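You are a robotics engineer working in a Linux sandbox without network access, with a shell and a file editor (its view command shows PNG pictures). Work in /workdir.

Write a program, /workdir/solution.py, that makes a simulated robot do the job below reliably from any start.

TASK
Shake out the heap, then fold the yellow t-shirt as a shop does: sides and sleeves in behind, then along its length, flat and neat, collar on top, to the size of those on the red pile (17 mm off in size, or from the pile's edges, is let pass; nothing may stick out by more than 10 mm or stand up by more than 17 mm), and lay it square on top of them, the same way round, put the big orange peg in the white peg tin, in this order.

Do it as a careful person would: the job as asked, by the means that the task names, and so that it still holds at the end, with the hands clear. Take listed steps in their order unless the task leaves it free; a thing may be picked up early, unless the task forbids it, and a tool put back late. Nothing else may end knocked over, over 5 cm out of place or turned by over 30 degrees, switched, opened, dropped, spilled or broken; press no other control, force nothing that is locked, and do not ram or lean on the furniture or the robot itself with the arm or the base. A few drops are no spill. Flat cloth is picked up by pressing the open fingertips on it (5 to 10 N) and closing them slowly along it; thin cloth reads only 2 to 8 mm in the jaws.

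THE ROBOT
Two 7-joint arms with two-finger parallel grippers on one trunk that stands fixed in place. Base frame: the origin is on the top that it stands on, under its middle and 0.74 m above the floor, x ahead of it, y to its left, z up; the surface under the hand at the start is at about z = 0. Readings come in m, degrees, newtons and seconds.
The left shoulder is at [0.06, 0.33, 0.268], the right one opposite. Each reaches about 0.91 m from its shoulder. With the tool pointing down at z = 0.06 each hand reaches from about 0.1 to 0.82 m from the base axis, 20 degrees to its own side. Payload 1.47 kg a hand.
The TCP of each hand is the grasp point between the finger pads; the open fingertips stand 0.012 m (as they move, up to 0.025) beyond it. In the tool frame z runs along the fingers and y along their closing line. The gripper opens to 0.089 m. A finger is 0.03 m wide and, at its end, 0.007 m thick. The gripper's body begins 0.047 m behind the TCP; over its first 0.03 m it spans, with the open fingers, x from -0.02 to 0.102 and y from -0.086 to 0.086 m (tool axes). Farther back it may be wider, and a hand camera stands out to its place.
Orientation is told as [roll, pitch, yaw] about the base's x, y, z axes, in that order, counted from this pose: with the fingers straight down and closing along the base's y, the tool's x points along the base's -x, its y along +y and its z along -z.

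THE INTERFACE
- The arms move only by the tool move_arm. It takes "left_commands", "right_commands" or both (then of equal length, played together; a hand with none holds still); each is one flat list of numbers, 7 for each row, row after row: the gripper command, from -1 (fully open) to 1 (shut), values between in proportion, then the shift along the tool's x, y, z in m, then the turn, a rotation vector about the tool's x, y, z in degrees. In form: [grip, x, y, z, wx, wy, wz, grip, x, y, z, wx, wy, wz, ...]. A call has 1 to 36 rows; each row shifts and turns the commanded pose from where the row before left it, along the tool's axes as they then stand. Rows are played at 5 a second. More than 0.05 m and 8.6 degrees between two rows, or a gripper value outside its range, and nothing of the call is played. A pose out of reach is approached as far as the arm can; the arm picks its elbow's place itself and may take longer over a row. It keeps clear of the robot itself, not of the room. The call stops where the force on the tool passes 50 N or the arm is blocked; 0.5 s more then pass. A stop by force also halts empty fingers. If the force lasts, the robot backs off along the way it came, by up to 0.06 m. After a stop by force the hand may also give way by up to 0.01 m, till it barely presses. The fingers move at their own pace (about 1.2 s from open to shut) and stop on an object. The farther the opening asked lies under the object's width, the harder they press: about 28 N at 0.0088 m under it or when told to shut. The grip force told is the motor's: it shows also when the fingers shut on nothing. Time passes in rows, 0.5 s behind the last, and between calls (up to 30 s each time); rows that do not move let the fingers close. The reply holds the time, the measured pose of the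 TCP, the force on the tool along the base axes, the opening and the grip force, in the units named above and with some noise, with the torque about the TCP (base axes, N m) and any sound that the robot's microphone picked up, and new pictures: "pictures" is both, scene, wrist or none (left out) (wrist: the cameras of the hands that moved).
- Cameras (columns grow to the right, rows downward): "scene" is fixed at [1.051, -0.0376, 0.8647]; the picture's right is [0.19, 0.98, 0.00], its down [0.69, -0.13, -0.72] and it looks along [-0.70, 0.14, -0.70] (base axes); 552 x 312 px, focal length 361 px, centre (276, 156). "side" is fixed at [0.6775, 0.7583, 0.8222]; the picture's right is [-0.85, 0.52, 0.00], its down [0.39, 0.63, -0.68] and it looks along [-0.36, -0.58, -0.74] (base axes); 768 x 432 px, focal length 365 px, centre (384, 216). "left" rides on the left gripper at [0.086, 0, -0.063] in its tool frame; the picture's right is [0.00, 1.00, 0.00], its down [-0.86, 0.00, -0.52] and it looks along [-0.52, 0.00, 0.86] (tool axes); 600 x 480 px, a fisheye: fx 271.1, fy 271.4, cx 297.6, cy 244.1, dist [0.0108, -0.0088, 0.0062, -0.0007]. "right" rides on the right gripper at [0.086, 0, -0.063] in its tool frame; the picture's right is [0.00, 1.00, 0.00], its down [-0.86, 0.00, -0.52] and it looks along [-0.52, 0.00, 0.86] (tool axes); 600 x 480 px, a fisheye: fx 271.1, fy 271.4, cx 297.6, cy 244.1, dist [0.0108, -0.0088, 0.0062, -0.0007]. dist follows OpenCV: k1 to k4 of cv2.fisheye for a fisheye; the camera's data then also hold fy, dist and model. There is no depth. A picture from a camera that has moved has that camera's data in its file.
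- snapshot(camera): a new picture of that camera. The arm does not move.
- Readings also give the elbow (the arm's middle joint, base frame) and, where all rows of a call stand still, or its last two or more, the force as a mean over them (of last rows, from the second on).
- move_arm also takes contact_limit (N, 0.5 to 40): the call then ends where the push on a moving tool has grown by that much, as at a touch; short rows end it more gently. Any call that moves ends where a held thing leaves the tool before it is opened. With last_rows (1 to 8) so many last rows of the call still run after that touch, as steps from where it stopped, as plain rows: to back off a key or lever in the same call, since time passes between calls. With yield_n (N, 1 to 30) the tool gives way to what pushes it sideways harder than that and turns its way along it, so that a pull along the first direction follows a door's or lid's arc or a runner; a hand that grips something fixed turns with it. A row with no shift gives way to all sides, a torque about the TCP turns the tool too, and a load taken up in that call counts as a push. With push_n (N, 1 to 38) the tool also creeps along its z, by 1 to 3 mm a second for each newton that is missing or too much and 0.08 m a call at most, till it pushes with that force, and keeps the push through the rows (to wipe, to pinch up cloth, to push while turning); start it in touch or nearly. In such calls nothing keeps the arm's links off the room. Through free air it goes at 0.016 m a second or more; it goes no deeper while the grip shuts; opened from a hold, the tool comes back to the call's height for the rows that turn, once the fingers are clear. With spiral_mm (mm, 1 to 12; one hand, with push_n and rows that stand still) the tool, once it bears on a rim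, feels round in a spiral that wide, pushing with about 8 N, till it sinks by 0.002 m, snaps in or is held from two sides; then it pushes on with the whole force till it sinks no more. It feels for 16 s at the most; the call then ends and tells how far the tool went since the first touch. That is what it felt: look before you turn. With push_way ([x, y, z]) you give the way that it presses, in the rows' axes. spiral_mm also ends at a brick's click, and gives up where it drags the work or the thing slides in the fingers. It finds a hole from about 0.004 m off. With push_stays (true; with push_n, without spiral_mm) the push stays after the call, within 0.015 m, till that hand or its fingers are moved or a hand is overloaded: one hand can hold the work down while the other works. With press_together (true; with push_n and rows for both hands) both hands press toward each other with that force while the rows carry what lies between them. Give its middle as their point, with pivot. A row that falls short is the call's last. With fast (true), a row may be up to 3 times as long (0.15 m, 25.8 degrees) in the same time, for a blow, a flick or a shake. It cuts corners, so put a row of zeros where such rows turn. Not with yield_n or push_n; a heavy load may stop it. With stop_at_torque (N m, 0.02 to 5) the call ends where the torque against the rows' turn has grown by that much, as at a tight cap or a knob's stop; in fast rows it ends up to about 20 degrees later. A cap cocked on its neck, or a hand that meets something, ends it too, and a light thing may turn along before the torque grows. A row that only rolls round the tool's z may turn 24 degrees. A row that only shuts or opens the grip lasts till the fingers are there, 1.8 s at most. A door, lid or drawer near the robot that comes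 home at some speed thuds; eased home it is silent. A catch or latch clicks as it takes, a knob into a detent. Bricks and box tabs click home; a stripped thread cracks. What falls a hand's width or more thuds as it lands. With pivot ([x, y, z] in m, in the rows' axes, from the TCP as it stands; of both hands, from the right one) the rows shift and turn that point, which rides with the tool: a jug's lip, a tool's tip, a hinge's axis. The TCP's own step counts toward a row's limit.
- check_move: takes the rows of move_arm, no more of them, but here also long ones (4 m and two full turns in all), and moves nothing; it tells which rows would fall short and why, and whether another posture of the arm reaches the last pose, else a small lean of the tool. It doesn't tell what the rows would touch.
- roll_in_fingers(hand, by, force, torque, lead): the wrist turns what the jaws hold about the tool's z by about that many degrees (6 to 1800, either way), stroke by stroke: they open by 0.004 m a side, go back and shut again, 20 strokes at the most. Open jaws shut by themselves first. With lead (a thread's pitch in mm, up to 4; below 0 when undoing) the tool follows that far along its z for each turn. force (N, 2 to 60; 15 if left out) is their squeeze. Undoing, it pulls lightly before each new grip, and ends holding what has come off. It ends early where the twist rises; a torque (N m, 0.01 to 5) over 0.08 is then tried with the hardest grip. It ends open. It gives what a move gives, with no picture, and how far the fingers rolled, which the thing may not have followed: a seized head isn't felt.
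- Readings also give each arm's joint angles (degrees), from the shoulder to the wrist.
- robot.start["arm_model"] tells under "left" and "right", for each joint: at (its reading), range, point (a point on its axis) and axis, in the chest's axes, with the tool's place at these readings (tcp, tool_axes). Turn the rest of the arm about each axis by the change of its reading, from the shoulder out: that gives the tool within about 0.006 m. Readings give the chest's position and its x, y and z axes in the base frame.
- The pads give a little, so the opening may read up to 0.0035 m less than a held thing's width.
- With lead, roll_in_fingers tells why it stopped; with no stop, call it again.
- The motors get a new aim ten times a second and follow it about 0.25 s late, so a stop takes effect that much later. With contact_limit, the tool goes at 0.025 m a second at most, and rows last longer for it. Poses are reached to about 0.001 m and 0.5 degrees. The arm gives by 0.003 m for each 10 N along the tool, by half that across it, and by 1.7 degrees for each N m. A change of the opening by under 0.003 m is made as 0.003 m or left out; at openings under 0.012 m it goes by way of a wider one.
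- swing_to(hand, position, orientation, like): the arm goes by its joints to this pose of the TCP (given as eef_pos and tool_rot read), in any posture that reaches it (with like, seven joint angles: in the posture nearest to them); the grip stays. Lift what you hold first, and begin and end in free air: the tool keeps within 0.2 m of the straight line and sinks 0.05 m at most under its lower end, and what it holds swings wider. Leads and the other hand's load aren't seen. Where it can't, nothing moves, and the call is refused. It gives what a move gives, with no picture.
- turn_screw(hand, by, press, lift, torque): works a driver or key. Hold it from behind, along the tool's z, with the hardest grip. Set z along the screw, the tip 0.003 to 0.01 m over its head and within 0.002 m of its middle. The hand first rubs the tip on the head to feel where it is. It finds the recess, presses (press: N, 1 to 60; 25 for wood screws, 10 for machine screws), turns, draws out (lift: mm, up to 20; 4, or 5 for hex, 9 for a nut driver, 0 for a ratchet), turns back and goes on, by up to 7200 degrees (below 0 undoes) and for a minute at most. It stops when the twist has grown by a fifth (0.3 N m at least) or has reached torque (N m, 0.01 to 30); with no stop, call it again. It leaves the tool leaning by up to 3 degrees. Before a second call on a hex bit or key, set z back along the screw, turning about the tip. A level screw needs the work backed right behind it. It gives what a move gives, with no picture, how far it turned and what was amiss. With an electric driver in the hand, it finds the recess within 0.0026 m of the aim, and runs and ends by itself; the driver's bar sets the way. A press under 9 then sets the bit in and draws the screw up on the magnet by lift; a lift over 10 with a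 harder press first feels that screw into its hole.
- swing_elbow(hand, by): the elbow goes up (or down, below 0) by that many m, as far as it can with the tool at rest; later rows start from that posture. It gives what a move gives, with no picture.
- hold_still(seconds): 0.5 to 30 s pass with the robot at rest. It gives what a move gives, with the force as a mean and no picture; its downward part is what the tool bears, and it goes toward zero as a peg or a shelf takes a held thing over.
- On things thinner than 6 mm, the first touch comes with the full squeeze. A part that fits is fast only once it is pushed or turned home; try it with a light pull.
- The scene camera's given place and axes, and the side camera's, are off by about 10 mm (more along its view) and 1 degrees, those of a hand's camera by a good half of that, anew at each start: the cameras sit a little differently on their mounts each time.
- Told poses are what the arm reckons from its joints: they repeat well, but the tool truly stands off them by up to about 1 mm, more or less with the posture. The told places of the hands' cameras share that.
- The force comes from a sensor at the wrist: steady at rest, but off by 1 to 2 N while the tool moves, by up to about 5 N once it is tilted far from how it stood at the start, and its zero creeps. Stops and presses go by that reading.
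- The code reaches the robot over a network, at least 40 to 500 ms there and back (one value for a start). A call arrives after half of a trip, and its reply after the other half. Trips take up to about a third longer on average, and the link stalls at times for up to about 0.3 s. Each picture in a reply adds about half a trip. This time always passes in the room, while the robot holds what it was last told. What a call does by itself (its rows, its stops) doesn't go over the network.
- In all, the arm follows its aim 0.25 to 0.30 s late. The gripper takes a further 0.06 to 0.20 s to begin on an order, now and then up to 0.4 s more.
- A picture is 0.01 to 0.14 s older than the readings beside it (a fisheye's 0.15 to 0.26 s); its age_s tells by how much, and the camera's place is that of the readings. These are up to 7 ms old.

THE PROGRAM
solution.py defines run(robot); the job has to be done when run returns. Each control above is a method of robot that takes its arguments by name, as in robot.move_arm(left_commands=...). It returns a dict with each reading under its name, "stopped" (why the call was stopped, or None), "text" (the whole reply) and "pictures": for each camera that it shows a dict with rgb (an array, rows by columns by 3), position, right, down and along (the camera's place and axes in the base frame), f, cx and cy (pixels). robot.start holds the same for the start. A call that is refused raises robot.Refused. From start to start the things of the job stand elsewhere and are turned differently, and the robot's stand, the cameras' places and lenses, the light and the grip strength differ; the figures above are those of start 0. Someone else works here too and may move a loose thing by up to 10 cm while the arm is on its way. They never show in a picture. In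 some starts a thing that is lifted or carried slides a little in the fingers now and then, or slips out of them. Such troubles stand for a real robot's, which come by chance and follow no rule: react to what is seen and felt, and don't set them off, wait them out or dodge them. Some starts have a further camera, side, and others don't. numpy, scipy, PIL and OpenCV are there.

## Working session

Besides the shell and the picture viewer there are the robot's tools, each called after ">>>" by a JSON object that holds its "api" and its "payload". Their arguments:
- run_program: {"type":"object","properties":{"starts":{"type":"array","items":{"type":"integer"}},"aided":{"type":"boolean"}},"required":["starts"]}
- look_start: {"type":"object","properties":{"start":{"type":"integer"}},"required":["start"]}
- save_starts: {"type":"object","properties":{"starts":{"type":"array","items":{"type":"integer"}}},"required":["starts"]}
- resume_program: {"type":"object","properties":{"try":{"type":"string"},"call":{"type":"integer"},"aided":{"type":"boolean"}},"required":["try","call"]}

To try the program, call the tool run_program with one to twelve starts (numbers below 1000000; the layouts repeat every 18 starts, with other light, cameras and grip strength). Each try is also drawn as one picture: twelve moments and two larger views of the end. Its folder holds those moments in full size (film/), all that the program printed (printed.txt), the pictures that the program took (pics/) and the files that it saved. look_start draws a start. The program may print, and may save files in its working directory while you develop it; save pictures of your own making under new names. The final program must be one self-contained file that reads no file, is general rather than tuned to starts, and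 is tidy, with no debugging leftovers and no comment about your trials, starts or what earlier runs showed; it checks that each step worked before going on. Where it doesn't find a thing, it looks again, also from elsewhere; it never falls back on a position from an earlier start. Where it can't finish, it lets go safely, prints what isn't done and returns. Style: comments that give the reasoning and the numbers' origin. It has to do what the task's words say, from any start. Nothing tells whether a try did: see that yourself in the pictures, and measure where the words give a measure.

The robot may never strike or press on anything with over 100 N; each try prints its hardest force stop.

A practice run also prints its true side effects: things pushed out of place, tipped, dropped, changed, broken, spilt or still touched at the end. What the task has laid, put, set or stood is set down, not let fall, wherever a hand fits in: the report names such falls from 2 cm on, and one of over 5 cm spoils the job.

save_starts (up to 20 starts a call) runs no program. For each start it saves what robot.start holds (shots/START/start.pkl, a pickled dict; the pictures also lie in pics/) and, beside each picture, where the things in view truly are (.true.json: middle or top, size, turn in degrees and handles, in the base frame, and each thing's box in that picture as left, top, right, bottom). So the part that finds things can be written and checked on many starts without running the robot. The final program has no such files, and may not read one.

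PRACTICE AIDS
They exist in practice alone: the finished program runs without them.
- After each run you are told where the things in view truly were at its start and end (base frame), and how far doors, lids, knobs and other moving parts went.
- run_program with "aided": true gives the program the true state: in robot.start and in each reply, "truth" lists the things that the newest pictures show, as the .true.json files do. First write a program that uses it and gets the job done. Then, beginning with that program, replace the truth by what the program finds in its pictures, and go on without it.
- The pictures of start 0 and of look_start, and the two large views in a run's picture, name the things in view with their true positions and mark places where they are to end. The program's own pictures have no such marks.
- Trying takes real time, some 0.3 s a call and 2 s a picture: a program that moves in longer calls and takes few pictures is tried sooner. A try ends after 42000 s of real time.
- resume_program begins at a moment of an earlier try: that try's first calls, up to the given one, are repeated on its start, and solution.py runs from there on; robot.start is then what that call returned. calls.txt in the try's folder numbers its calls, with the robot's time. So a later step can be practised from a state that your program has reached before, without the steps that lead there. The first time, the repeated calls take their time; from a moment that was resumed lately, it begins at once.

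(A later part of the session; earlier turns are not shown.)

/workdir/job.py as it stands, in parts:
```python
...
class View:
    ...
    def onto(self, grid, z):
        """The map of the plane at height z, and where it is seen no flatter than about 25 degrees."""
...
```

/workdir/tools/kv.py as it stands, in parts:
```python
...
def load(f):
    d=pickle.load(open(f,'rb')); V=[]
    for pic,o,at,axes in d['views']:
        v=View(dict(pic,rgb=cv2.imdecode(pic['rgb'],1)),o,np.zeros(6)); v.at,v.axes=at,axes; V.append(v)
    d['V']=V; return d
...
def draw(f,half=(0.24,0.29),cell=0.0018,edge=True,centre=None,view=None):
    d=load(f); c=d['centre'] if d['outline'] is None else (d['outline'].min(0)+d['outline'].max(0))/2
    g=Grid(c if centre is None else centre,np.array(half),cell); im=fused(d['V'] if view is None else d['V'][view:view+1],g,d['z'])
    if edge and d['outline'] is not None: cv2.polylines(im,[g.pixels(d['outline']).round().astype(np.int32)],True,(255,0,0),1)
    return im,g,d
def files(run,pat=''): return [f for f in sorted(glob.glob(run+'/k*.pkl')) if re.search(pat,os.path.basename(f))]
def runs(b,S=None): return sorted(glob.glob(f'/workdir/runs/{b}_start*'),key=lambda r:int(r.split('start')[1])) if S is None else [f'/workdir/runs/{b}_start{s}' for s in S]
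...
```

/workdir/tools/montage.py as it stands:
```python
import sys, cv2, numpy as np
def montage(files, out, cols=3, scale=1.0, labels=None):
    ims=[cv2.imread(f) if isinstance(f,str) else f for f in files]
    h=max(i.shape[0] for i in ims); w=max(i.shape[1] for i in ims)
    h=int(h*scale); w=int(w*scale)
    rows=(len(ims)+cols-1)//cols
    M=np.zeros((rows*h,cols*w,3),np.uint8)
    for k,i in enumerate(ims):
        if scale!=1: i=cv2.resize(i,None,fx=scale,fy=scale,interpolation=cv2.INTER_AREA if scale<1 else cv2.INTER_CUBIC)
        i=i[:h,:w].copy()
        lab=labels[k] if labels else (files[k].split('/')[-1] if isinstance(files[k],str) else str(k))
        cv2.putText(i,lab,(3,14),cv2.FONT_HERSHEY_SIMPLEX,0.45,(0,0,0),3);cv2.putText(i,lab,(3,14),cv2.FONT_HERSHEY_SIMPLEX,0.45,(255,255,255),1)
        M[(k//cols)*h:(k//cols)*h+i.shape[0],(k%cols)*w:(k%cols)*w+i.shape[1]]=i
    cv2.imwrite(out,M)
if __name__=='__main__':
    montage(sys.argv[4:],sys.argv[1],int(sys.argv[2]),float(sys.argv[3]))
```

>>> {"api": "run_program", "payload": {"starts": [0,4,1,7,3,17], "aided": true}}

```text
start 0: the program ran to its end; ended at 38 s after 18 calls; force stops 0; side effects: none; picture: runs/018_start0/film.png
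truly, at the start (base frame, m): yellow t-shirt middle [0.572, 0.541, 0.032], its own corners (two of the hem, then the upper outer ends) [[0.494, 0.527, 0.001], [0.565, 0.544, 0.001], [0.633, 0.45, 0.001], [0.508, 0.611, 0.001]], the middle of its top edge [0.658, 0.529, 0.005], 20% lying open; big orange peg middle [0.241, -0.28, 0.008], turned 5.0 degrees; white peg tin top [0.376, -0.403, 0.004], turned 172.0 degrees; folded red t-shirt middle [0.24, 0.526, 0.031], turned -110.0 degrees; folded red t-shirt middle [0.236, 0.533, 0.01], turned -112.0 degrees; teal swim shorts middle [0.545, -0.371, 0.031], its own corners (two of the hem, then the upper outer ends) [[0.502, -0.339, 0.001], [0.531, -0.451, 0.001], [0.578, -0.413, 0.004], [0.599, -0.378, 0.001]], the middle of its top edge [0.655, -0.394, 0.02], 24% lying open; white peg tin middle [0.376, -0.403, 0.03], turned -98.0 degrees
truly, at the end (base frame, m): yellow t-shirt middle [0.572, 0.541, 0.032], its own corners (two of the hem, then the upper outer ends) [[0.494, 0.527, 0.001], [0.565, 0.544, 0.001], [0.633, 0.45, 0.001], [0.508, 0.611, 0.001]], the middle of its top edge [0.658, 0.529, 0.005], 20% lying open; big orange peg middle [0.241, -0.28, 0.008], turned 5.0 degrees; white peg tin top [0.376, -0.403, 0.004], turned 172.0 degrees; white peg tin middle [0.376, -0.403, 0.03], turned -98.0 degrees; teal swim shorts middle [0.545, -0.371, 0.031], its own corners (two of the hem, then the upper outer ends) [[0.502, -0.339, 0.001], [0.531, -0.451, 0.001], [0.578, -0.413, 0.004], [0.599, -0.378, 0.001]], the middle of its top edge [0.655, -0.394, 0.02], 24% lying open; folded blue swim shorts middle [0.524, 0.214, -0.177], turned -89.0 degrees; folded blue swim shorts middle [0.508, 0.214, -0.193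], turned -91.0 degrees
l 0.21 0.13 r 0.25 0:0.5:2.3 -1:0.4:5.1 -2:0.3:11.3 -3:0.7:23.1
l 0.21 0.06 r 0.31 0:0.3:2.1 -1:0.2:2.8 -2:0.8:17.4 -3:0.4:23.5
play
    raise Setback(reply["stopped"] or "a hand fell short of its place")
<run_path>.Setback: stopped in row 3 (left hand): the held thing left the tool; the commanded pose is now the measured one

real 75 calls 18

start 4: the program ran to its end; ended at 21 s after 10 calls; force stops 0; side effects: none; picture: runs/018_start4/film.png
truly, at the start (base frame, m): yellow t-shirt middle [0.595, 0.464, 0.032], its own corners (two of the hem, then the upper outer ends) [[0.517, 0.479, 0.001], [0.59, 0.469, 0.001], [0.619, 0.356, 0.001], [0.561, 0.552, 0.001]], the middle of its top edge [0.671, 0.422, 0.005], 20% lying open; big orange peg middle [0.309, -0.285, 0.008], turned -2.0 degrees; white peg tin top [0.42, -0.354, 0.004], turned -151.0 degrees; white peg tin middle [0.42, -0.354, 0.03], turned -61.0 degrees; folded red t-shirt middle [0.304, 0.53, 0.031], turned -102.0 degrees; folded red t-shirt middle [0.299, 0.537, 0.01], turned -105.0 degrees
truly, at the end (base frame, m): yellow t-shirt middle [0.595, 0.464, 0.032], its own corners (two of the hem, then the upper outer ends) [[0.517, 0.479, 0.001], [0.59, 0.469, 0.001], [0.619, 0.356, 0.001], [0.561, 0.552, 0.001]], the middle of its top edge [0.671, 0.422, 0.005], 20% lying open; big orange peg middle [0.309, -0.285, 0.008], turned -2.0 degrees; white peg tin top [0.42, -0.354, 0.004], turned -151.0 degrees; white peg tin middle [0.42, -0.354, 0.03], turned -61.0 degrees; beach basket middle [0.24, -0.34, -0.172], turned -90.0 degrees; folded red t-shirt middle [0.304, 0.53, 0.031], turned -102.0 degrees; folded red t-shirt middle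 [0.299, 0.537, 0.01], turned -105.0 degrees
r 0.21 -0.13 r 0.25 0:0.3:2.9 -1:0.1:6.0 -2:0.0:12.4 -3:0.5:20.7
lay
    raise Setback(reply["stopped"] or "a hand fell short of its place")
<run_path>.Setback: stopped in row 3 (right hand): the held thing left the tool; the commanded pose is now the measured one

real 43 calls 10

start 1: the program ran to its end; ended at 63 s after 20 calls; force stops 6, the hardest at 70 N; side effects: none; picture: runs/018_start1/film.png
truly, at the start (base frame, m): yellow t-shirt middle [0.58, 0.581, 0.032], its own corners (two of the hem, then the upper outer ends) [[0.502, 0.573, 0.001], [0.574, 0.585, 0.001], [0.635, 0.486, 0.001], [0.521, 0.655, 0.001]], the middle of its top edge [0.665, 0.563, 0.005], 20% lying open; big orange peg middle [0.297, -0.254, 0.008], turned -26.0 degrees; white peg tin top [0.372, -0.382, 0.004], turned -163.0 degrees; folded red t-shirt middle [0.329, 0.521, 0.031], turned -66.0 degrees; white peg tin middle [0.372, -0.382, 0.03], turned -73.0 degrees; folded red t-shirt middle [0.321, 0.523, 0.01], turned -68.0 degrees
truly, at the end (base frame, m): yellow t-shirt middle [0.58, 0.581, 0.032], its own corners (two of the hem, then the upper outer ends) [[0.502, 0.573, 0.001], [0.574, 0.585, 0.001], [0.635, 0.486, 0.001], [0.521, 0.655, 0.001]], the middle of its top edge [0.665, 0.563, 0.005], 20% lying open; big orange peg middle [0.297, -0.254, 0.008], turned -26.0 degrees; white peg tin top [0.372, -0.382, 0.004], turned -163.0 degrees; white peg tin middle [0.372, -0.382, 0.03], turned -73.0 degrees; beach basket middle [0.24, -0.34, -0.172], turned -90.0 degrees
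0.21 0.0 90 0 stopped in row 12 (right hand): the forc
0.21 0.0 65 0 stopped in row 12 (right hand): the forc
0.21 0.0 65 -0.003 stopped in row 10 (right hand): the forc
0.17 0.05 65 -0.003 stopped in row 11 (right hand): the forc
0.21 0.13 65 -0.003 stopped in row 12 (right hand): the forc
0.21 0.0 90 -0.003 stopped in row 10 (right hand): the forc
real 134 calls 20

start 7: the program ran to its end; ended at 62 s after 20 calls; force stops 6, the hardest at 55 N; side effects: none; picture: runs/018_start7/film.png
truly, at the start (base frame, m): yellow t-shirt middle [0.564, 0.561, 0.032], its own corners (two of the hem, then the upper outer ends) [[0.485, 0.558, 0.001], [0.558, 0.565, 0.001], [0.612, 0.461, 0.001], [0.511, 0.639, 0.001]], the middle of its top edge [0.648, 0.537, 0.005], 21% lying open; big orange peg middle [0.259, -0.231, 0.008], turned 14.0 degrees; white peg tin top [0.331, -0.358, 0.004], turned -178.0 degrees; folded red t-shirt middle [0.291, 0.521, 0.031], turned -82.0 degrees; white peg tin middle [0.331, -0.358, 0.03], turned -88.0 degrees; folded red t-shirt middle [0.285, 0.526, 0.01], turned -85.0 degrees
truly, at the end (base frame, m): yellow t-shirt middle [0.564, 0.561, 0.032], its own corners (two of the hem, then the upper outer ends) [[0.485, 0.558, 0.001], [0.558, 0.565, 0.001], [0.612, 0.461, 0.001], [0.511, 0.639, 0.001]], the middle of its top edge [0.648, 0.537, 0.005], 21% lying open; big orange peg middle [0.259, -0.231, 0.008], turned 14.0 degrees; white peg tin top [0.331, -0.358, 0.004], turned -178.0 degrees; white peg tin middle [0.331, -0.358, 0.03], turned -88.0 degrees; beach basket middle [0.19, -0.34, -0.172], turned -90.0 degrees
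0.21 0.0 90 0 stopped in row 12 (right hand): the forc
0.21 0.0 65 0 stopped in row 12 (left hand): the force
0.21 0.0 65 -0.003 stopped in row 11 (left hand): the force
0.17 0.05 65 -0.003 stopped in row 11 (right hand): the forc
0.21 0.13 65 -0.003 stopped in row 13 (right hand): the forc
0.21 0.0 90 -0.003 stopped in row 10 (right hand): the forc
real 134 calls 20

start 3: the program ran to its end; ended at 55 s after 20 calls; force stops 6, the hardest at 65 N; side effects: none; picture: runs/018_start3/film.png
truly, at the start (base frame, m): yellow t-shirt middle [0.621, 0.594, 0.032], its own corners (two of the hem, then the upper outer ends) [[0.541, 0.592, 0.001], [0.614, 0.598, 0.001], [0.667, 0.494, 0.001], [0.568, 0.673, 0.001]], the middle of its top edge [0.704, 0.568, 0.005], 21% lying open; big orange peg middle [0.297, -0.214, 0.008], turned 7.0 degrees; white peg tin top [0.399, -0.333, 0.004], turned -173.0 degrees; folded red t-shirt middle [0.335, 0.575, 0.031], turned -90.0 degrees; folded red t-shirt middle [0.329, 0.58, 0.01], turned -93.0 degrees; white peg tin middle [0.399, -0.333, 0.03], turned -83.0 degrees; teal swim shorts middle [0.595, -0.321, 0.031], its own corners (two of the hem, then the upper outer ends) [[0.552, -0.289, 0.001], [0.581, -0.401, 0.001], [0.628, -0.363, 0.004], [0.649, -0.329, 0.001]], the middle of its top edge [0.705, -0.344, 0.02], 24% lying open
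truly, at the end (base frame, m): yellow t-shirt middle [0.621, 0.594, 0.032], its own corners (two of the hem, then the upper outer ends) [[0.541, 0.592, 0.001], [0.614, 0.598, 0.001], [0.667, 0.494, 0.001], [0.568, 0.673, 0.001]], the middle of its top edge [0.704, 0.568, 0.005], 21% lying open; big orange peg middle [0.297, -0.214, 0.008], turned 7.0 degrees; white peg tin top [0.399, -0.333, 0.004], turned -173.0 degrees; white peg tin middle [0.399, -0.333, 0.03], turned -83.0 degrees
0.21 0.0 90 0 stopped in row 12 (left hand): the force
0.21 0.0 65 0 stopped in row 12 (right hand): the forc
0.21 0.0 65 -0.003 stopped in row 10 (right hand): the forc
0.17 0.05 65 -0.003 stopped in row 11 (left hand): the force
0.21 0.13 65 -0.003 stopped in row 12 (right hand): the forc
0.21 0.0 90 -0.003 stopped in row 10 (right hand): the forc
real 116 calls 20

start 17: the program ran to its end; ended at 27 s after 16 calls; force stops 3, the hardest at 73 N; side effects: none; picture: runs/018_start17/film.png
truly, at the start (base frame, m): yellow t-shirt middle [0.557, 0.663, 0.032], its own corners (two of the hem, then the upper outer ends) [[0.479, 0.651, 0.001], [0.55, 0.666, 0.001], [0.616, 0.57, 0.001], [0.495, 0.734, 0.001]], the middle of its top edge [0.643, 0.649, 0.005], 20% lying open; big orange peg middle [0.257, -0.135, 0.008], turned -9.0 degrees; white peg tin top [0.315, -0.302, 0.004], turned -172.0 degrees; folded red t-shirt middle [0.289, 0.621, 0.031], turned -61.0 degrees; folded red t-shirt middle [0.281, 0.623, 0.01], turned -64.0 degrees; teal swim shorts middle [0.545, -0.271, 0.031], its own corners (two of the hem, then the upper outer ends) [[0.502, -0.239, 0.001], [0.531, -0.351, 0.001], [0.578, -0.313, 0.004], [0.599, -0.278, 0.001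]], the middle of its top edge [0.655, -0.294, 0.02], 24% lying open
truly, at the end (base frame, m): yellow t-shirt middle [0.557, 0.663, 0.032], its own corners (two of the hem, then the upper outer ends) [[0.479, 0.651, 0.001], [0.55, 0.666, 0.001], [0.616, 0.57, 0.001], [0.495, 0.734, 0.001]], the middle of its top edge [0.643, 0.649, 0.005], 20% lying open; big orange peg middle [0.257, -0.135, 0.008], turned -9.0 degrees; white peg tin top [0.315, -0.302, 0.004], turned -172.0 degrees; white peg tin middle [0.315, -0.302, 0.03], turned -82.0 degrees; teal swim shorts middle [0.545, -0.271, 0.031], its own corners (two of the hem, then the upper outer ends) [[0.502, -0.239, 0.001], [0.531, -0.351, 0.001], [0.578, -0.313, 0.004], [0.599, -0.278, 0.001]], the middle of its top edge [0.655, -0.294, 0.02], 24% lying open; folded blue swim shorts middle [0.524, 0.314, -0.177], turned -89.0 degrees
0.21 0.0 90 0 stopped in row 1 (left hand): the force 
0.21 0.0 65 0 stopped in row 1 (right hand): the force
hort of its place")
<run_path>.Setback: stopped in row 1 (left hand): the force on the tool passed its limit at 50 N (the readings are from after the stop); the commanded pose is now the measured one

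real 55 calls 16
```

```bash
cd /workdir && cut -c1-170 runs/018_start17/log.txt | grep -v '^      >' | sed -n 5,48p; cut -c1-170 runs/018_start7/log.txt | grep -v '^      >' | sed -n 5,50p
```

```text
#3 move_ _run_module_as_main/_run_code t=10.2 (+2.2) real 4 
      l [0.41  0.11  0.261] yaw 90 lean [-0. -0.] F [0.2, 0.4, 0.2] o 0.0888 q [13, -13, 18, 121, 4, 72, 118]
      r [ 0.411 -0.111  0.259] yaw -90 lean [-0. -0.] F [-0.2, 0.1, -0.2] o 0.0888 q [12, -13, 18, 121, 4, 72, 119]
#4 move_ _run_module_as_main/_run_code t=12.8 (+2.6) real 4 
      l [0.219 0.068 0.06 ] yaw 90 lean [ 5. -0.] F [0.3, 0.4, 0.3] o 0.0423 q [28, -22, 38, 163, 16, 34, 140]
      r [ 0.219 -0.066  0.06 ] yaw -90 lean [4. 0.] F [-0.2, 0.2, 0.0] o 0.042 q [28, -22, 38, 162, 16, 34, 140]
#5 move_ _run_module_as_main/_run_code t=13.5 (+0.7) real 2 
      l [0.22  0.068 0.02 ] yaw 90 lean [5. 0.] F [0.6, 0.1, 0.3] o 0.0423 q [22, -12, 43, 164, 10, 23, 145]
      r [ 0.219 -0.068  0.021] yaw -90 lean [ 5. -0.] F [-0.6, 0.2, -0.2] o 0.042 q [22, -12, 43, 164, 10, 23, 145]
#6 move_ _run_module_as_main/_run_code t=14.4 (+0.9) real 2 
      l [0.218 0.068 0.001] yaw 90 lean [4. 0.] F [-2.9, 6.0, 12.9] o 0.0432 q [16, -6, 47, 164, 2, 18, 151]
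      r [ 0.217 -0.069  0.   ] yaw -90 lean [ 4. -0.] F [-6.4, -9.1, 18.8] o 0.0441 q [16, -6, 47, 164, 2, 18, 150]
#7 move_ _run_module_as_main/_run_code t=15.8 (+1.4) real 3 
      l [ 0.216  0.067 -0.001] yaw 90 lean [4. 0.] F [-8.4, 8.1, 20.2] o 0.0447 q [16, -6, 47, 164, 1, 18, 151]
      r [ 0.218 -0.066 -0.001] yaw -90 lean [5. 0.] F [-7.4, -4.3, 15.5] o 0.0444 q [15, -5, 48, 164, -1, 17, 153]
#8 move_ _run_module_as_main/_run_code t=16.8 (+1.0) real 2 stopped in row 1 (left hand): the force on the tool passed its limit at 57 N (the readings are from after the 
      l [0.219 0.066 0.001] yaw 89 lean [4. 0.] F [0.5, 0.4, 3.8] o 0.0456 q [16, -5, 46, 164, 2, 18, 150]
      r [ 0.219 -0.065  0.001] yaw -89 lean [ 4. -0.] F [-0.5, 0.2, 0.5] o 0.0012 q [16, -5, 46, 163, 2, 19, 150]
#9 move_ _run_module_as_main/_run_code t=17.9 (+1.1) real 3 
      l [0.218 0.067 0.1  ] yaw 89 lean [11. -0.] F [0.0, 0.4, 0.5] o 0.0 q [30, -33, 39, 162, 16, 41, 142]
      r [ 0.218 -0.066  0.1  ] yaw -90 lean [11.  0.] F [-0.1, 0.1, 0.2] o 0.0 q [30, -34, 39, 162, 16, 41, 143]
#10 move_ _run_module_as_main/_run_code t=20.5 (+2.6) real 6 
      l [0.409 0.109 0.26 ] yaw 90 lean [0. 0.] F [0.6, 0.1, 0.2] o 0.0888 q [12, -13, 18, 121, 4, 72, 119]
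      r [ 0.409 -0.107  0.26 ] yaw -90 lean [-0. -0.] F [-0.1, -0.1, 0.2] o 0.0888 q [12, -13, 18, 120, 4, 72, 119]
#11 move_ _run_module_as_main/_run_code t=23.1 (+2.6) real 4 
      l [0.219 0.064 0.06 ] yaw 65 lean [ 4. -2.] F [0.2, 0.3, 0.2] o 0.0417 q [32, -21, 32, 163, 16, 32, 115]
      r [ 0.219 -0.066  0.06 ] yaw -65 lean [4. 2.] F [-0.2, 0.2, 0.2] o 0.0417 q [32, -21, 32, 164, 16, 32, 114]
#12 move_ _run_module_as_main/_run_code t=23.9 (+0.8) real 2 
      l [0.219 0.064 0.021] yaw 65 lean [ 5. -2.] F [0.4, 0.4, 0.0] o 0.0417 q [28, -12, 37, 165, 11, 21, 119]
      r [ 0.218 -0.064  0.02 ] yaw -65 lean [4. 2.] F [-0.7, -0.1, -0.2] o 0.0417 q [28, -11, 36, 165, 11, 21, 118]
#13 move_ _run_module_as_main/_run_code t=24.9 (+1.0) real 2 
      l [0.219 0.064 0.001] yaw 65 lean [ 4. -1.] F [-0.1, 6.1, 13.3] o 0.0429 q [22, -5, 40, 164, 3, 17, 124]
      r [ 0.219 -0.064  0.001] yaw -65 lean [4. 2.] F [-1.5, -5.7, 13.7] o 0.0423 q [23, -6, 40, 165, 3, 16, 124]
#14 move_ _run_module_as_main/_run_code t=25.7 (+0.8) real 2 
      l [ 0.217  0.065 -0.   ] yaw 65 lean [ 4. -2.] F [-4.1, 11.6, 23.2] o 0.0444 q [22, -5, 40, 165, 4, 16, 124]
      r [ 0.217 -0.064  0.   ] yaw -65 lean [4. 2.] F [-4.6, -10.0, 23.5] o 0.0441 q [23, -5, 40, 165, 3, 16, 124]
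#15 move_ _run_module_as_main/_run_code t=26.6 (+0.9) real 2 stopped in row 1 (right hand): the force on the tool passed its limit at 73 N (the readings are from after th
      l [0.216 0.063 0.001] yaw 64 lean [ 4. -1.] F [-10.1, 7.0, 24.1] o 0.0264 q [23, -5, 40, 164, 3, 17, 124]
      r [ 0.22  -0.063  0.   ] yaw -65 lean [4. 2.] F [1.9, 1.3, 3.0] o 0.0243 q [22, -5, 40, 165, 2, 16, 124]
#16 move_ _run_module_as_main/_run_code t=27.2 (+0.6) real 2 stopped in row 1 (left hand): the force on the tool passed its limit at 50 N (the readings are from after the
      l [0.217 0.062 0.001] yaw 65 lean [ 4. -2.] F [0.9, -0.1, 1.4] o 0.0057 q [23, -5, 40, 165, 4, 16, 124]
      r [ 0.219 -0.064  0.001] yaw -65 lean [4. 2.] F [-7.1, -6.5, 18.7] o 0.0396 q [23, -6, 39, 165, 4, 16, 124]
Traceback (most recent call last):
  File "solution.py", line 1121, in run
#3 move_ _run_module_as_main/_run_code t=14.1 (+2.6) real 5 
      l [0.409 0.111 0.26 ] yaw 90 lean [-0. -0.] F [-0.1, 0.0, 0.0] o 0.0888 q [13, -13, 18, 121, 4, 72, 118]
      r [ 0.411 -0.11   0.259] yaw -90 lean [-0.  0.] F [-0.2, 0.1, -0.2] o 0.0888 q [12, -13, 18, 121, 4, 72, 119]
#4 move_ _run_module_as_main/_run_code t=17.5 (+3.4) real 6 stopped in row 12 (right hand): the force on the tool passed its limit at 50 N (the readings are from after th
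      l [0.227 0.067 0.001] yaw 90 lean [ 8. -0.] F [0.4, 0.7, -0.3] o 0.0 q [12, -6, 50, 165, -8, 16, 159]
      r [ 0.222 -0.067  0.002] yaw -89 lean [6. 0.] F [-0.2, 0.0, 0.0] o 0.0063 q [15, -6, 48, 164, -1, 17, 153]
#5 move_ _run_module_as_main/_run_code t=19.2 (+1.7) real 5 
      l [0.226 0.065 0.103] yaw 89 lean [10. -0.] F [-0.1, 0.2, -0.4] o 0.0 q [30, -32, 37, 161, 14, 41, 142]
      r [ 0.222 -0.067  0.102] yaw -89 lean [10.  0.] F [0.0, 0.2, 0.1] o 0.0 q [29, -33, 38, 162, 16, 42, 141]
#6 move_ _run_module_as_main/_run_code t=21.5 (+2.3) real 4 
      l [0.411 0.112 0.26 ] yaw 90 lean [0. 0.] F [-0.1, 0.2, -0.1] o 0.0888 q [14, -13, 17, 121, 4, 72, 119]
      r [ 0.411 -0.109  0.261] yaw -90 lean [ 0. -0.] F [-0.5, -0.2, -0.8] o 0.0888 q [12, -13, 18, 120, 4, 72, 119]
#7 move_ _run_module_as_main/_run_code t=24.8 (+3.3) real 6 stopped in row 12 (left hand): the force on the tool passed its limit at 50 N (the readings are from after the
      l [0.22  0.059 0.002] yaw 65 lean [ 5. -2.] F [-0.2, 0.1, 0.1] o 0.0084 q [23, -5, 39, 165, 0, 15, 126]
      r [ 0.221 -0.06   0.002] yaw -64 lean [5. 3.] F [-0.3, -0.1, 0.0] o 0.0 q [22, -5, 40, 165, 2, 14, 125]
#8 move_ _run_module_as_main/_run_code t=27.3 (+2.5) real 6 
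      l [0.22  0.059 0.101] yaw 65 lean [ 9. -4.] F [-0.1, -0.1, -0.1] o 0.0 q [35, -32, 32, 164, 16, 37, 116]
      r [ 0.221 -0.06   0.103] yaw -64 lean [9. 4.] F [0.1, 0.1, 0.0] o 0.0 q [34, -33, 32, 164, 17, 38, 115]
#9 move_ _run_module_as_main/_run_code t=30.2 (+2.9) real 7 
      l [0.409 0.108 0.26 ] yaw 90 lean [ 0. -0.] F [-0.1, 0.0, 0.0] o 0.0888 q [13, -13, 18, 121, 4, 72, 119]
      r [ 0.409 -0.11   0.259] yaw -90 lean [0. 0.] F [-0.1, -0.1, -0.1] o 0.0884 q [12, -13, 19, 121, 4, 72, 119]
#10 move_ _run_module_as_main/_run_code t=33.4 (+3.2) real 6 stopped in row 11 (left hand): the force on the tool passed its limit at 55 N (the readings are from after th
      l [0.219 0.064 0.001] yaw 64 lean [ 4. -2.] F [1.4, -2.1, 3.6] o 0.0097 q [23, -5, 39, 165, 4, 16, 123]
      r [ 0.22  -0.063  0.   ] yaw -64 lean [4. 2.] F [-6.7, -5.8, 23.3] o 0.0 q [22, -5, 40, 165, 2, 16, 125]
#11 move_ _run_module_as_main/_run_code t=35.9 (+2.5) real 6 
      l [0.217 0.068 0.101] yaw 64 lean [ 9. -4.] F [-0.1, -0.1, -0.1] o 0.0 q [35, -34, 32, 165, 18, 39, 114]
      r [ 0.219 -0.066  0.102] yaw -64 lean [9. 4.] F [-0.1, 0.1, -0.1] o 0.0 q [35, -34, 32, 165, 18, 38, 114]
#12 move_ _run_module_as_main/_run_code t=38.9 (+3.0) real 7 
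      l [0.409 0.159 0.26 ] yaw 90 lean [0. 0.] F [0.1, 0.0, 0.2] o 0.0888 q [10, -18, 14, 126, 4, 72, 112]
      r [ 0.41  -0.059  0.261] yaw -90 lean [0. 0.] F [-0.3, 0.0, -0.1] o 0.0888 q [12, -8, 24, 116, 4, 71, 125]
#13 move_ _run_module_as_main/_run_code t=41.9 (+3.0) real 7 stopped in row 11 (right hand): the force on the tool passed its limit at 50 N (the readings are from after t
      l [0.177 0.115 0.002] yaw 65 lean [ 4. -2.] F [0.0, -0.3, 0.2] o 0.042 q [38, -20, 36, 176, 26, 18, 113]
      r [ 0.177 -0.016  0.002] yaw -65 lean [4. 1.] F [0.1, -1.7, 5.5] o 0.042 q [21, 0, 50, 159, -10, 19, 145]
#14 move_ _run_module_as_main/_run_code t=44.4 (+2.5) real 6 
      l [0.178 0.116 0.103] yaw 65 lean [ 9. -4.] F [0.0, -0.2, -0.1] o 0.0 q [44, -55, 30, 175, 24, 50, 114]
      r [ 0.178 -0.017  0.102] yaw -65 lean [9. 4.] F [0.0, 0.0, -0.1] o 0.0 q [35, -29, 42, 159, 18, 38, 126]
#15 move_ _run_module_as_main/_run_code t=47.5 (+3.1) real 6 
      l [0.409 0.239 0.26 ] yaw 90 lean [ 0. -0.] F [0.1, 0.0, 0.1] o 0.0888 q [8, -23, 5, 130, 2, 73, 102]
      r [0.41  0.02  0.259] yaw -90 lean [0. 0.] F [0.0, -0.2, 0.0] o 0.0884 q [13, 3, 33, 104, -2, 72, 136]
#16 move_ _run_module_as_main/_run_code t=51.0 (+3.5) real 9 stopped in row 13 (right hand): the force on the tool passed its limit at 50 N (the readings are from after t
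      l [0.228 0.19  0.001] yaw 65 lean [1. 2.] F [0.5, -0.3, 1.0] o 0.0 q [28, -22, 20, 178, 14, 23, 99]
      r [0.224 0.069 0.002] yaw -65 lean [7. 3.] F [-0.2, 0.1, -0.1] o 0.0076 q [34, 16, 33, 140, -34, 24, 161]
#17 move_ _run_module_as_main/_run_code t=53.4 (+2.4) real 7 
      l [0.227 0.191 0.102] yaw 65 lean [ 9. -4.] F [-0.1, -0.2, 0.1] o 0.0 q [32, -66, 16, 181, 15, 56, 97]
      r [0.223 0.069 0.103] yaw -65 lean [9. 5.] F [0.1, -0.1, -0.1] o 0.0 q [30, -5, 41, 142, -7, 35, 141]
#18 move_ _run_module_as_main/_run_code t=56.6 (+3.2) real 8 
```

```bash
cd /workdir && cat exp/e015.py; for s in 0 1 3 10 13 16; do echo == $s; tail -12 runs/015_start$s/printed.txt | cut -c1-200; done
```

```text
def reds(j):
    T = j.arms.call('snapshot', camera='left').get('truth', [])
    if isinstance(T, dict): T = T.get('things', T)
    R = sorted([t for t in T if t['name'] == 'folded red t-shirt'], key=lambda t: -t['centre'][2])
    print('reds', [(np.round(t['centre'], 3).tolist(), round(t['yaw'] + 90)) for t in R], file=sys.stderr)
    return flat(R[0]['centre']), R[0]['yaw'] + 90
def main(robot):
    j = Job(robot); a = j.arms; P = [3, 6, 10, 15][START % 4]
    for k in (1, 0): a.swing(BOTH[k], np.array([0.36, 0.38 * SIDES[k], 0.275]), 90 * SIDES[k], 20 * heading(90 * SIDES[k]))
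    c, az = reds(j); goal = np.array([0.42, min(c[1], 0.27), 0])
    m = a.move('left'); z = PILE_TOP - tip_rise(OPEN)
    m.to(c + UP * 0.1, az + 90, 0 * UP, OPEN).to(c + UP * (z + 0.008)).play()
    m.to(c + UP * (z - 0.01), step=0.004).play(contact_limit=2)
    print('P', P, 'touch z %.4f' % (m.tip[0, 2] + tip_rise(OPEN)), file=sys.stderr)
    zz = UP * m.tip[0, 2]
    m.wait(3).to(np.array([0.42, c[1], 0]) + zz, step=0.02).play(push_n=P); print(a.reading['left_ft_force'], file=sys.stderr)
    m.to(goal + UP * m.tip[0, 2], 90, step=0.02).play(push_n=P); print(a.reading['left_ft_force'], goal, file=sys.stderr)
    m.by(UP * 0.15).wait(2).play(); c2, az2 = reds(j)
    # back by side pushes, leaning so that only the fingertips touch
    lean = [0, 15, 30][START % 3]
    for way, half, far in ((heading(az2 + 90), 0.0945, (c - c2) @ heading(az2 + 90)), (heading(az2 + 180), 0.1145, (c - c2) @ heading(az2 + 180))):
        if far < 0.01: continue
        yaw = j.yaw_for.__func__(type('J', (), {'table': type('T', (), {'far_edge': 9})})(), 'left', c2, np.cross(way, UP), azimuth(way) if abs(azimuth(way)) < 120 else 0)
        s = c2 - way * (half + 0.035); zz = UP * (0.004 - tip_rise(OPEN) + 0.015 * np.sin(np.radians(lean)))
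        m.to(s + UP * 0.12, yaw, way * lean).to(s + zz).by(way * (far + 0.022), step=0.025).play(); print('lean', lean, 'F', a.reading['left_ft_force'], 'aim', c2 + way * far, file=sys.stderr)
        m.by(-way * 0.015).by(UP * 0.17).to(lean=0 * UP).wait(2).play(); c2, _ = reds(j)
== 0
reds [([0.24, 0.526, 0.031], -20), ([0.236, 0.533, 0.01], -22)]
P 3 touch z 0.0352
[-0.5, -0.3, 1.9]
[-0.5, 0.2, -0.2] [0.42 0.27 0.  ]
reds [([0.34, 0.464, 0.031], -31), ([0.297, 0.515, 0.01], -29)]
lean 0 F [-0.6, 0.0, 0.1] aim [0.239 0.525 0.   ]
reds [([0.235, 0.524, 0.031], -30), ([0.248, 0.542, 0.01], -28)]
real 82 calls 12
== 1
reds [([0.329, 0.521, 0.031], 24), ([0.321, 0.523, 0.01], 22)]
P 6 touch z 0.0417
[-0.6, 0.8, 3.2]
[0.1, -0.2, -0.3] [0.42 0.27 0.  ]
reds [([0.392, 0.43, 0.031], 18), ([0.37, 0.475, 0.01], 16)]
lean 15 F [0.1, -0.5, -0.2] aim [0.359 0.531 0.   ]
reds [([0.359, 0.523, 0.031], 21), ([0.351, 0.523, 0.01], 19)]
lean 15 F [1.3, 0.1, -0.2] aim [0.329 0.513 0.   ]
reds [([0.332, 0.518, 0.031], 18), ([0.328, 0.519, 0.01], 18)]
real 188 calls 15
== 3
reds [([0.335, 0.575, 0.031], 0), ([0.329, 0.58, 0.01], -3)]
P 15 touch z 0.0385
hort of its place")
<run_path>.Setback: stopped in row 5 (left hand): the force on the tool passed its limit at 50 N (the readings are from after the stop); the commanded pose is now the measured one

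real 38 calls 6
== 10
reds [([0.167, 0.646, 0.031], 0), ([0.161, 0.651, 0.01], -2)]
P 10 touch z 0.0416
ort of its place")
<run_path>.Setback: stopped in row 16 (left hand): the force on the tool passed its limit at 50 N (the readings are from after the stop); the commanded pose is now the measured one

real 59 calls 6
== 13
reds [([0.291, 0.216, 0.031], -12), ([0.286, 0.222, 0.01], -15)]
P 6 touch z 0.0417
[-0.4, -0.4, 3.3]
[0.3, -0.2, 4.5] [0.42  0.216 0.   ]
reds [([0.355, 0.212, 0.031], -9), ([0.334, 0.221, 0.01], -13)]
lean 15 F [2.3, -0.4, 6.4] aim [0.292 0.222 0.   ]
reds [([0.299, 0.221, 0.031], -7), ([0.286, 0.227, 0.01], -11)]
real 283 calls 12
== 16
reds [([0.317, 0.299, 0.031], 1), ([0.311, 0.305, 0.01], -1)]
P 3 touch z 0.0416
[0.1, -0.2, 1.6]
[-0.9, 1.9, 3.9] [0.42 0.27 0.  ]
reds [([0.339, 0.29, 0.031], 1), ([0.326, 0.3, 0.01], -2)]
lean 15 F [0.2, -0.3, -0.7] aim [0.317 0.29  0.   ]
reds [([0.323, 0.29, 0.031], 1), ([0.317, 0.299, 0.01], -2)]
real 89 calls 12
```

View /workdir/runs/017_start17/film.png

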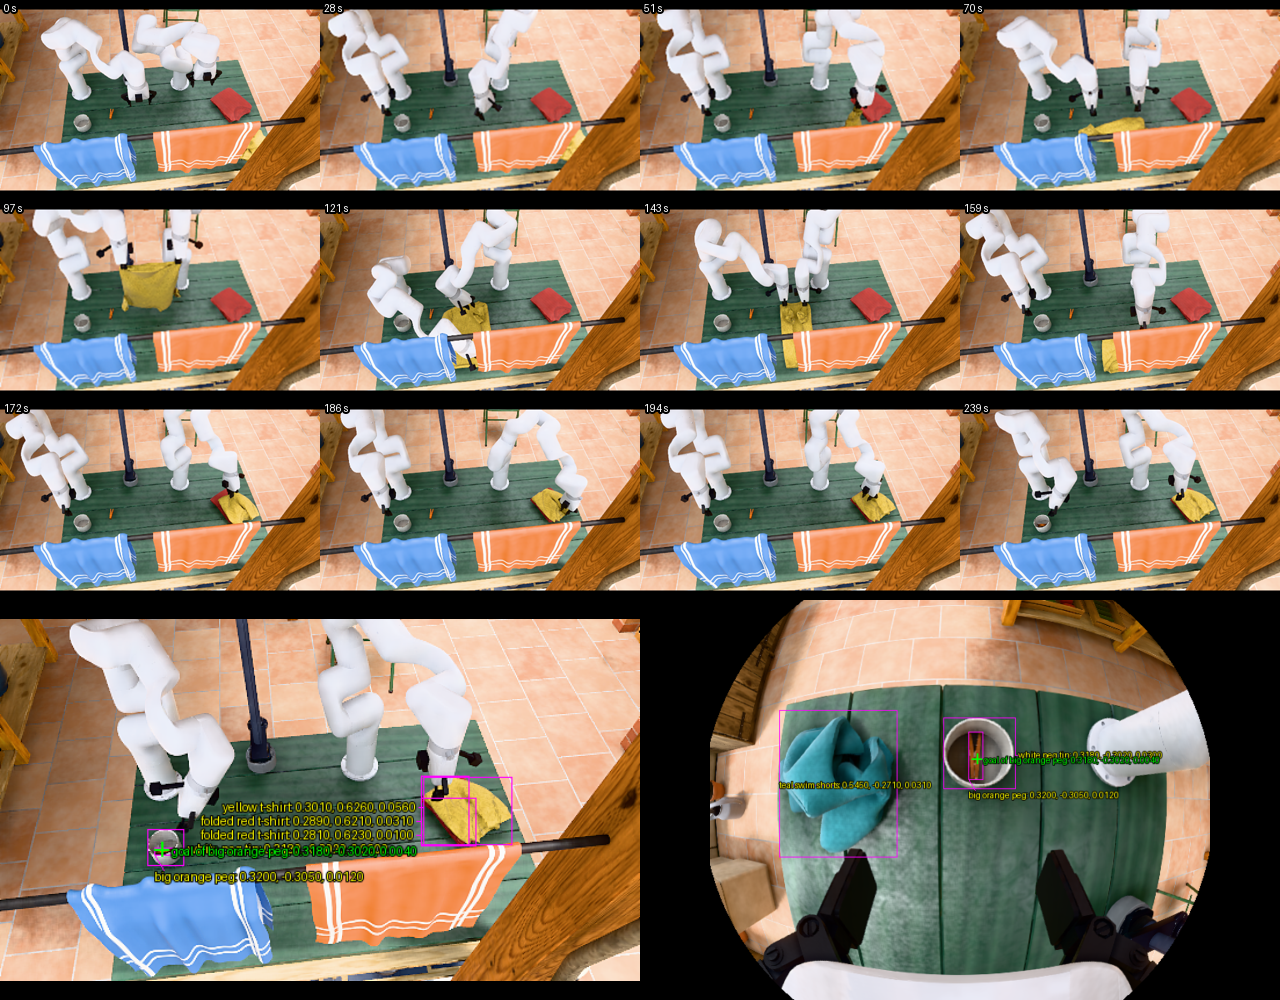

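```bash
cd /workdir && cat > tools/hm.py <<'E'
from kv import *
def heights(V, g, zs, win=4):
    cost=[]
    for z in zs:
        M=[]
        for v in V:
            rgb,seen=v.onto(g,z); a=np.log(rgb.astype(np.float32).sum(-1)+30); a=cv2.GaussianBlur(a,(0,0),0.7)-cv2.GaussianBlur(a,(0,0),4); M.append(a)
        b=lambda x:cv2.GaussianBlur(x,(0,0),win)
        cost.append(b(M[0]*M[1])/np.sqrt(b(M[0]**2)*b(M[1]**2)+1e-9))
    C=np.array(cost); C=ndimage.gaussian_filter(C,(0.7,2,2))
    return zs[C.argmax(0)],C.max(0)
def show(f,floor=0,half=(0.15,0.13),cell=0.0008,centre=None):
    im,g,d=draw(f,half=half,cell=cell,edge=False,centre=centre); h,q=heights(d['V'],g,floor+np.arange(-0.002,0.06,0.001))
    c=cv2.applyColorMap(np.clip((h-floor)/0.05*255,0,255).astype(np.uint8),cv2.COLORMAP_TURBO); c[q<0.2]=0
    return im,c,h,q
if __name__=='__main__':
    ims=[]
    for f,fl in ((files(runs('017',[17])[0],'fold_length')[0],0),(files(runs('017',[17])[0],'_stack')[0],0.042),(files(runs('017',[17])[0],'_pat')[0],0.042)):
        im,c,h,q=show(f,fl,half=(0.15,0.14)); ims+=[im,c]
    for s in (2,3,9):
        f=files(runs('017',[s])[0],'fold_sides')[-1]; im,c,h,q=show(f,0,half=(0.225,0.21),cell=0.0012); ims+=[im,c]
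    montage(ims,'/workdir/view/a.png',4,1.0,['']*len(ims))
E
cd tools && python3 hm.py
```

```text
(no output)
```

View /workdir/view/a.png

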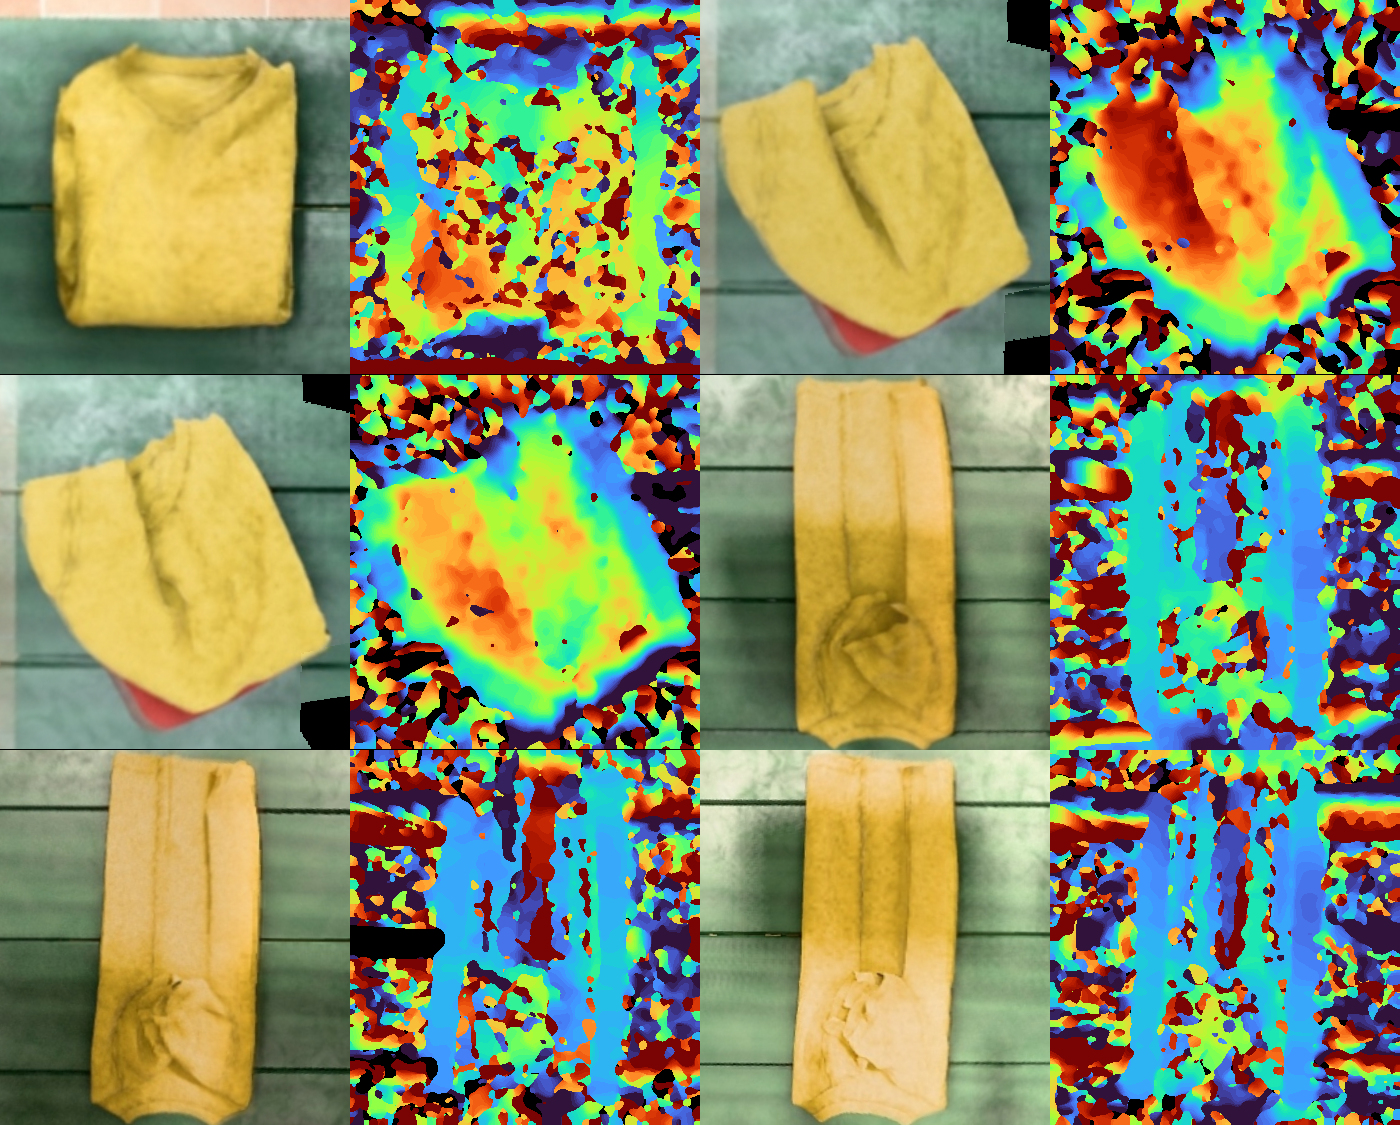

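```bash
cd /workdir && python3 - <<'E'
import sys; sys.path.insert(0,'tools')
from kv import *
it=[]
for s in (1,2,3,7,9,4,15,17):
    F=files(runs('017',[s])[0],'spread|free|fold_sides')
    for f in F[-3:]:
        d=load(F[-3]); c=d['outline']; c=[c[:,0].min()+0.125,(c[:,1].max()+c[:,1].min())/2]
        it.append((draw(f,half=(0.135,0.255),cell=0.001,edge=False,centre=c)[0],str(s)+f[-18:]))
montage([i[0] for i in it],'view/a.png',3,0.9,[i[1] for i in it])
E
```

```text
(no output)
```

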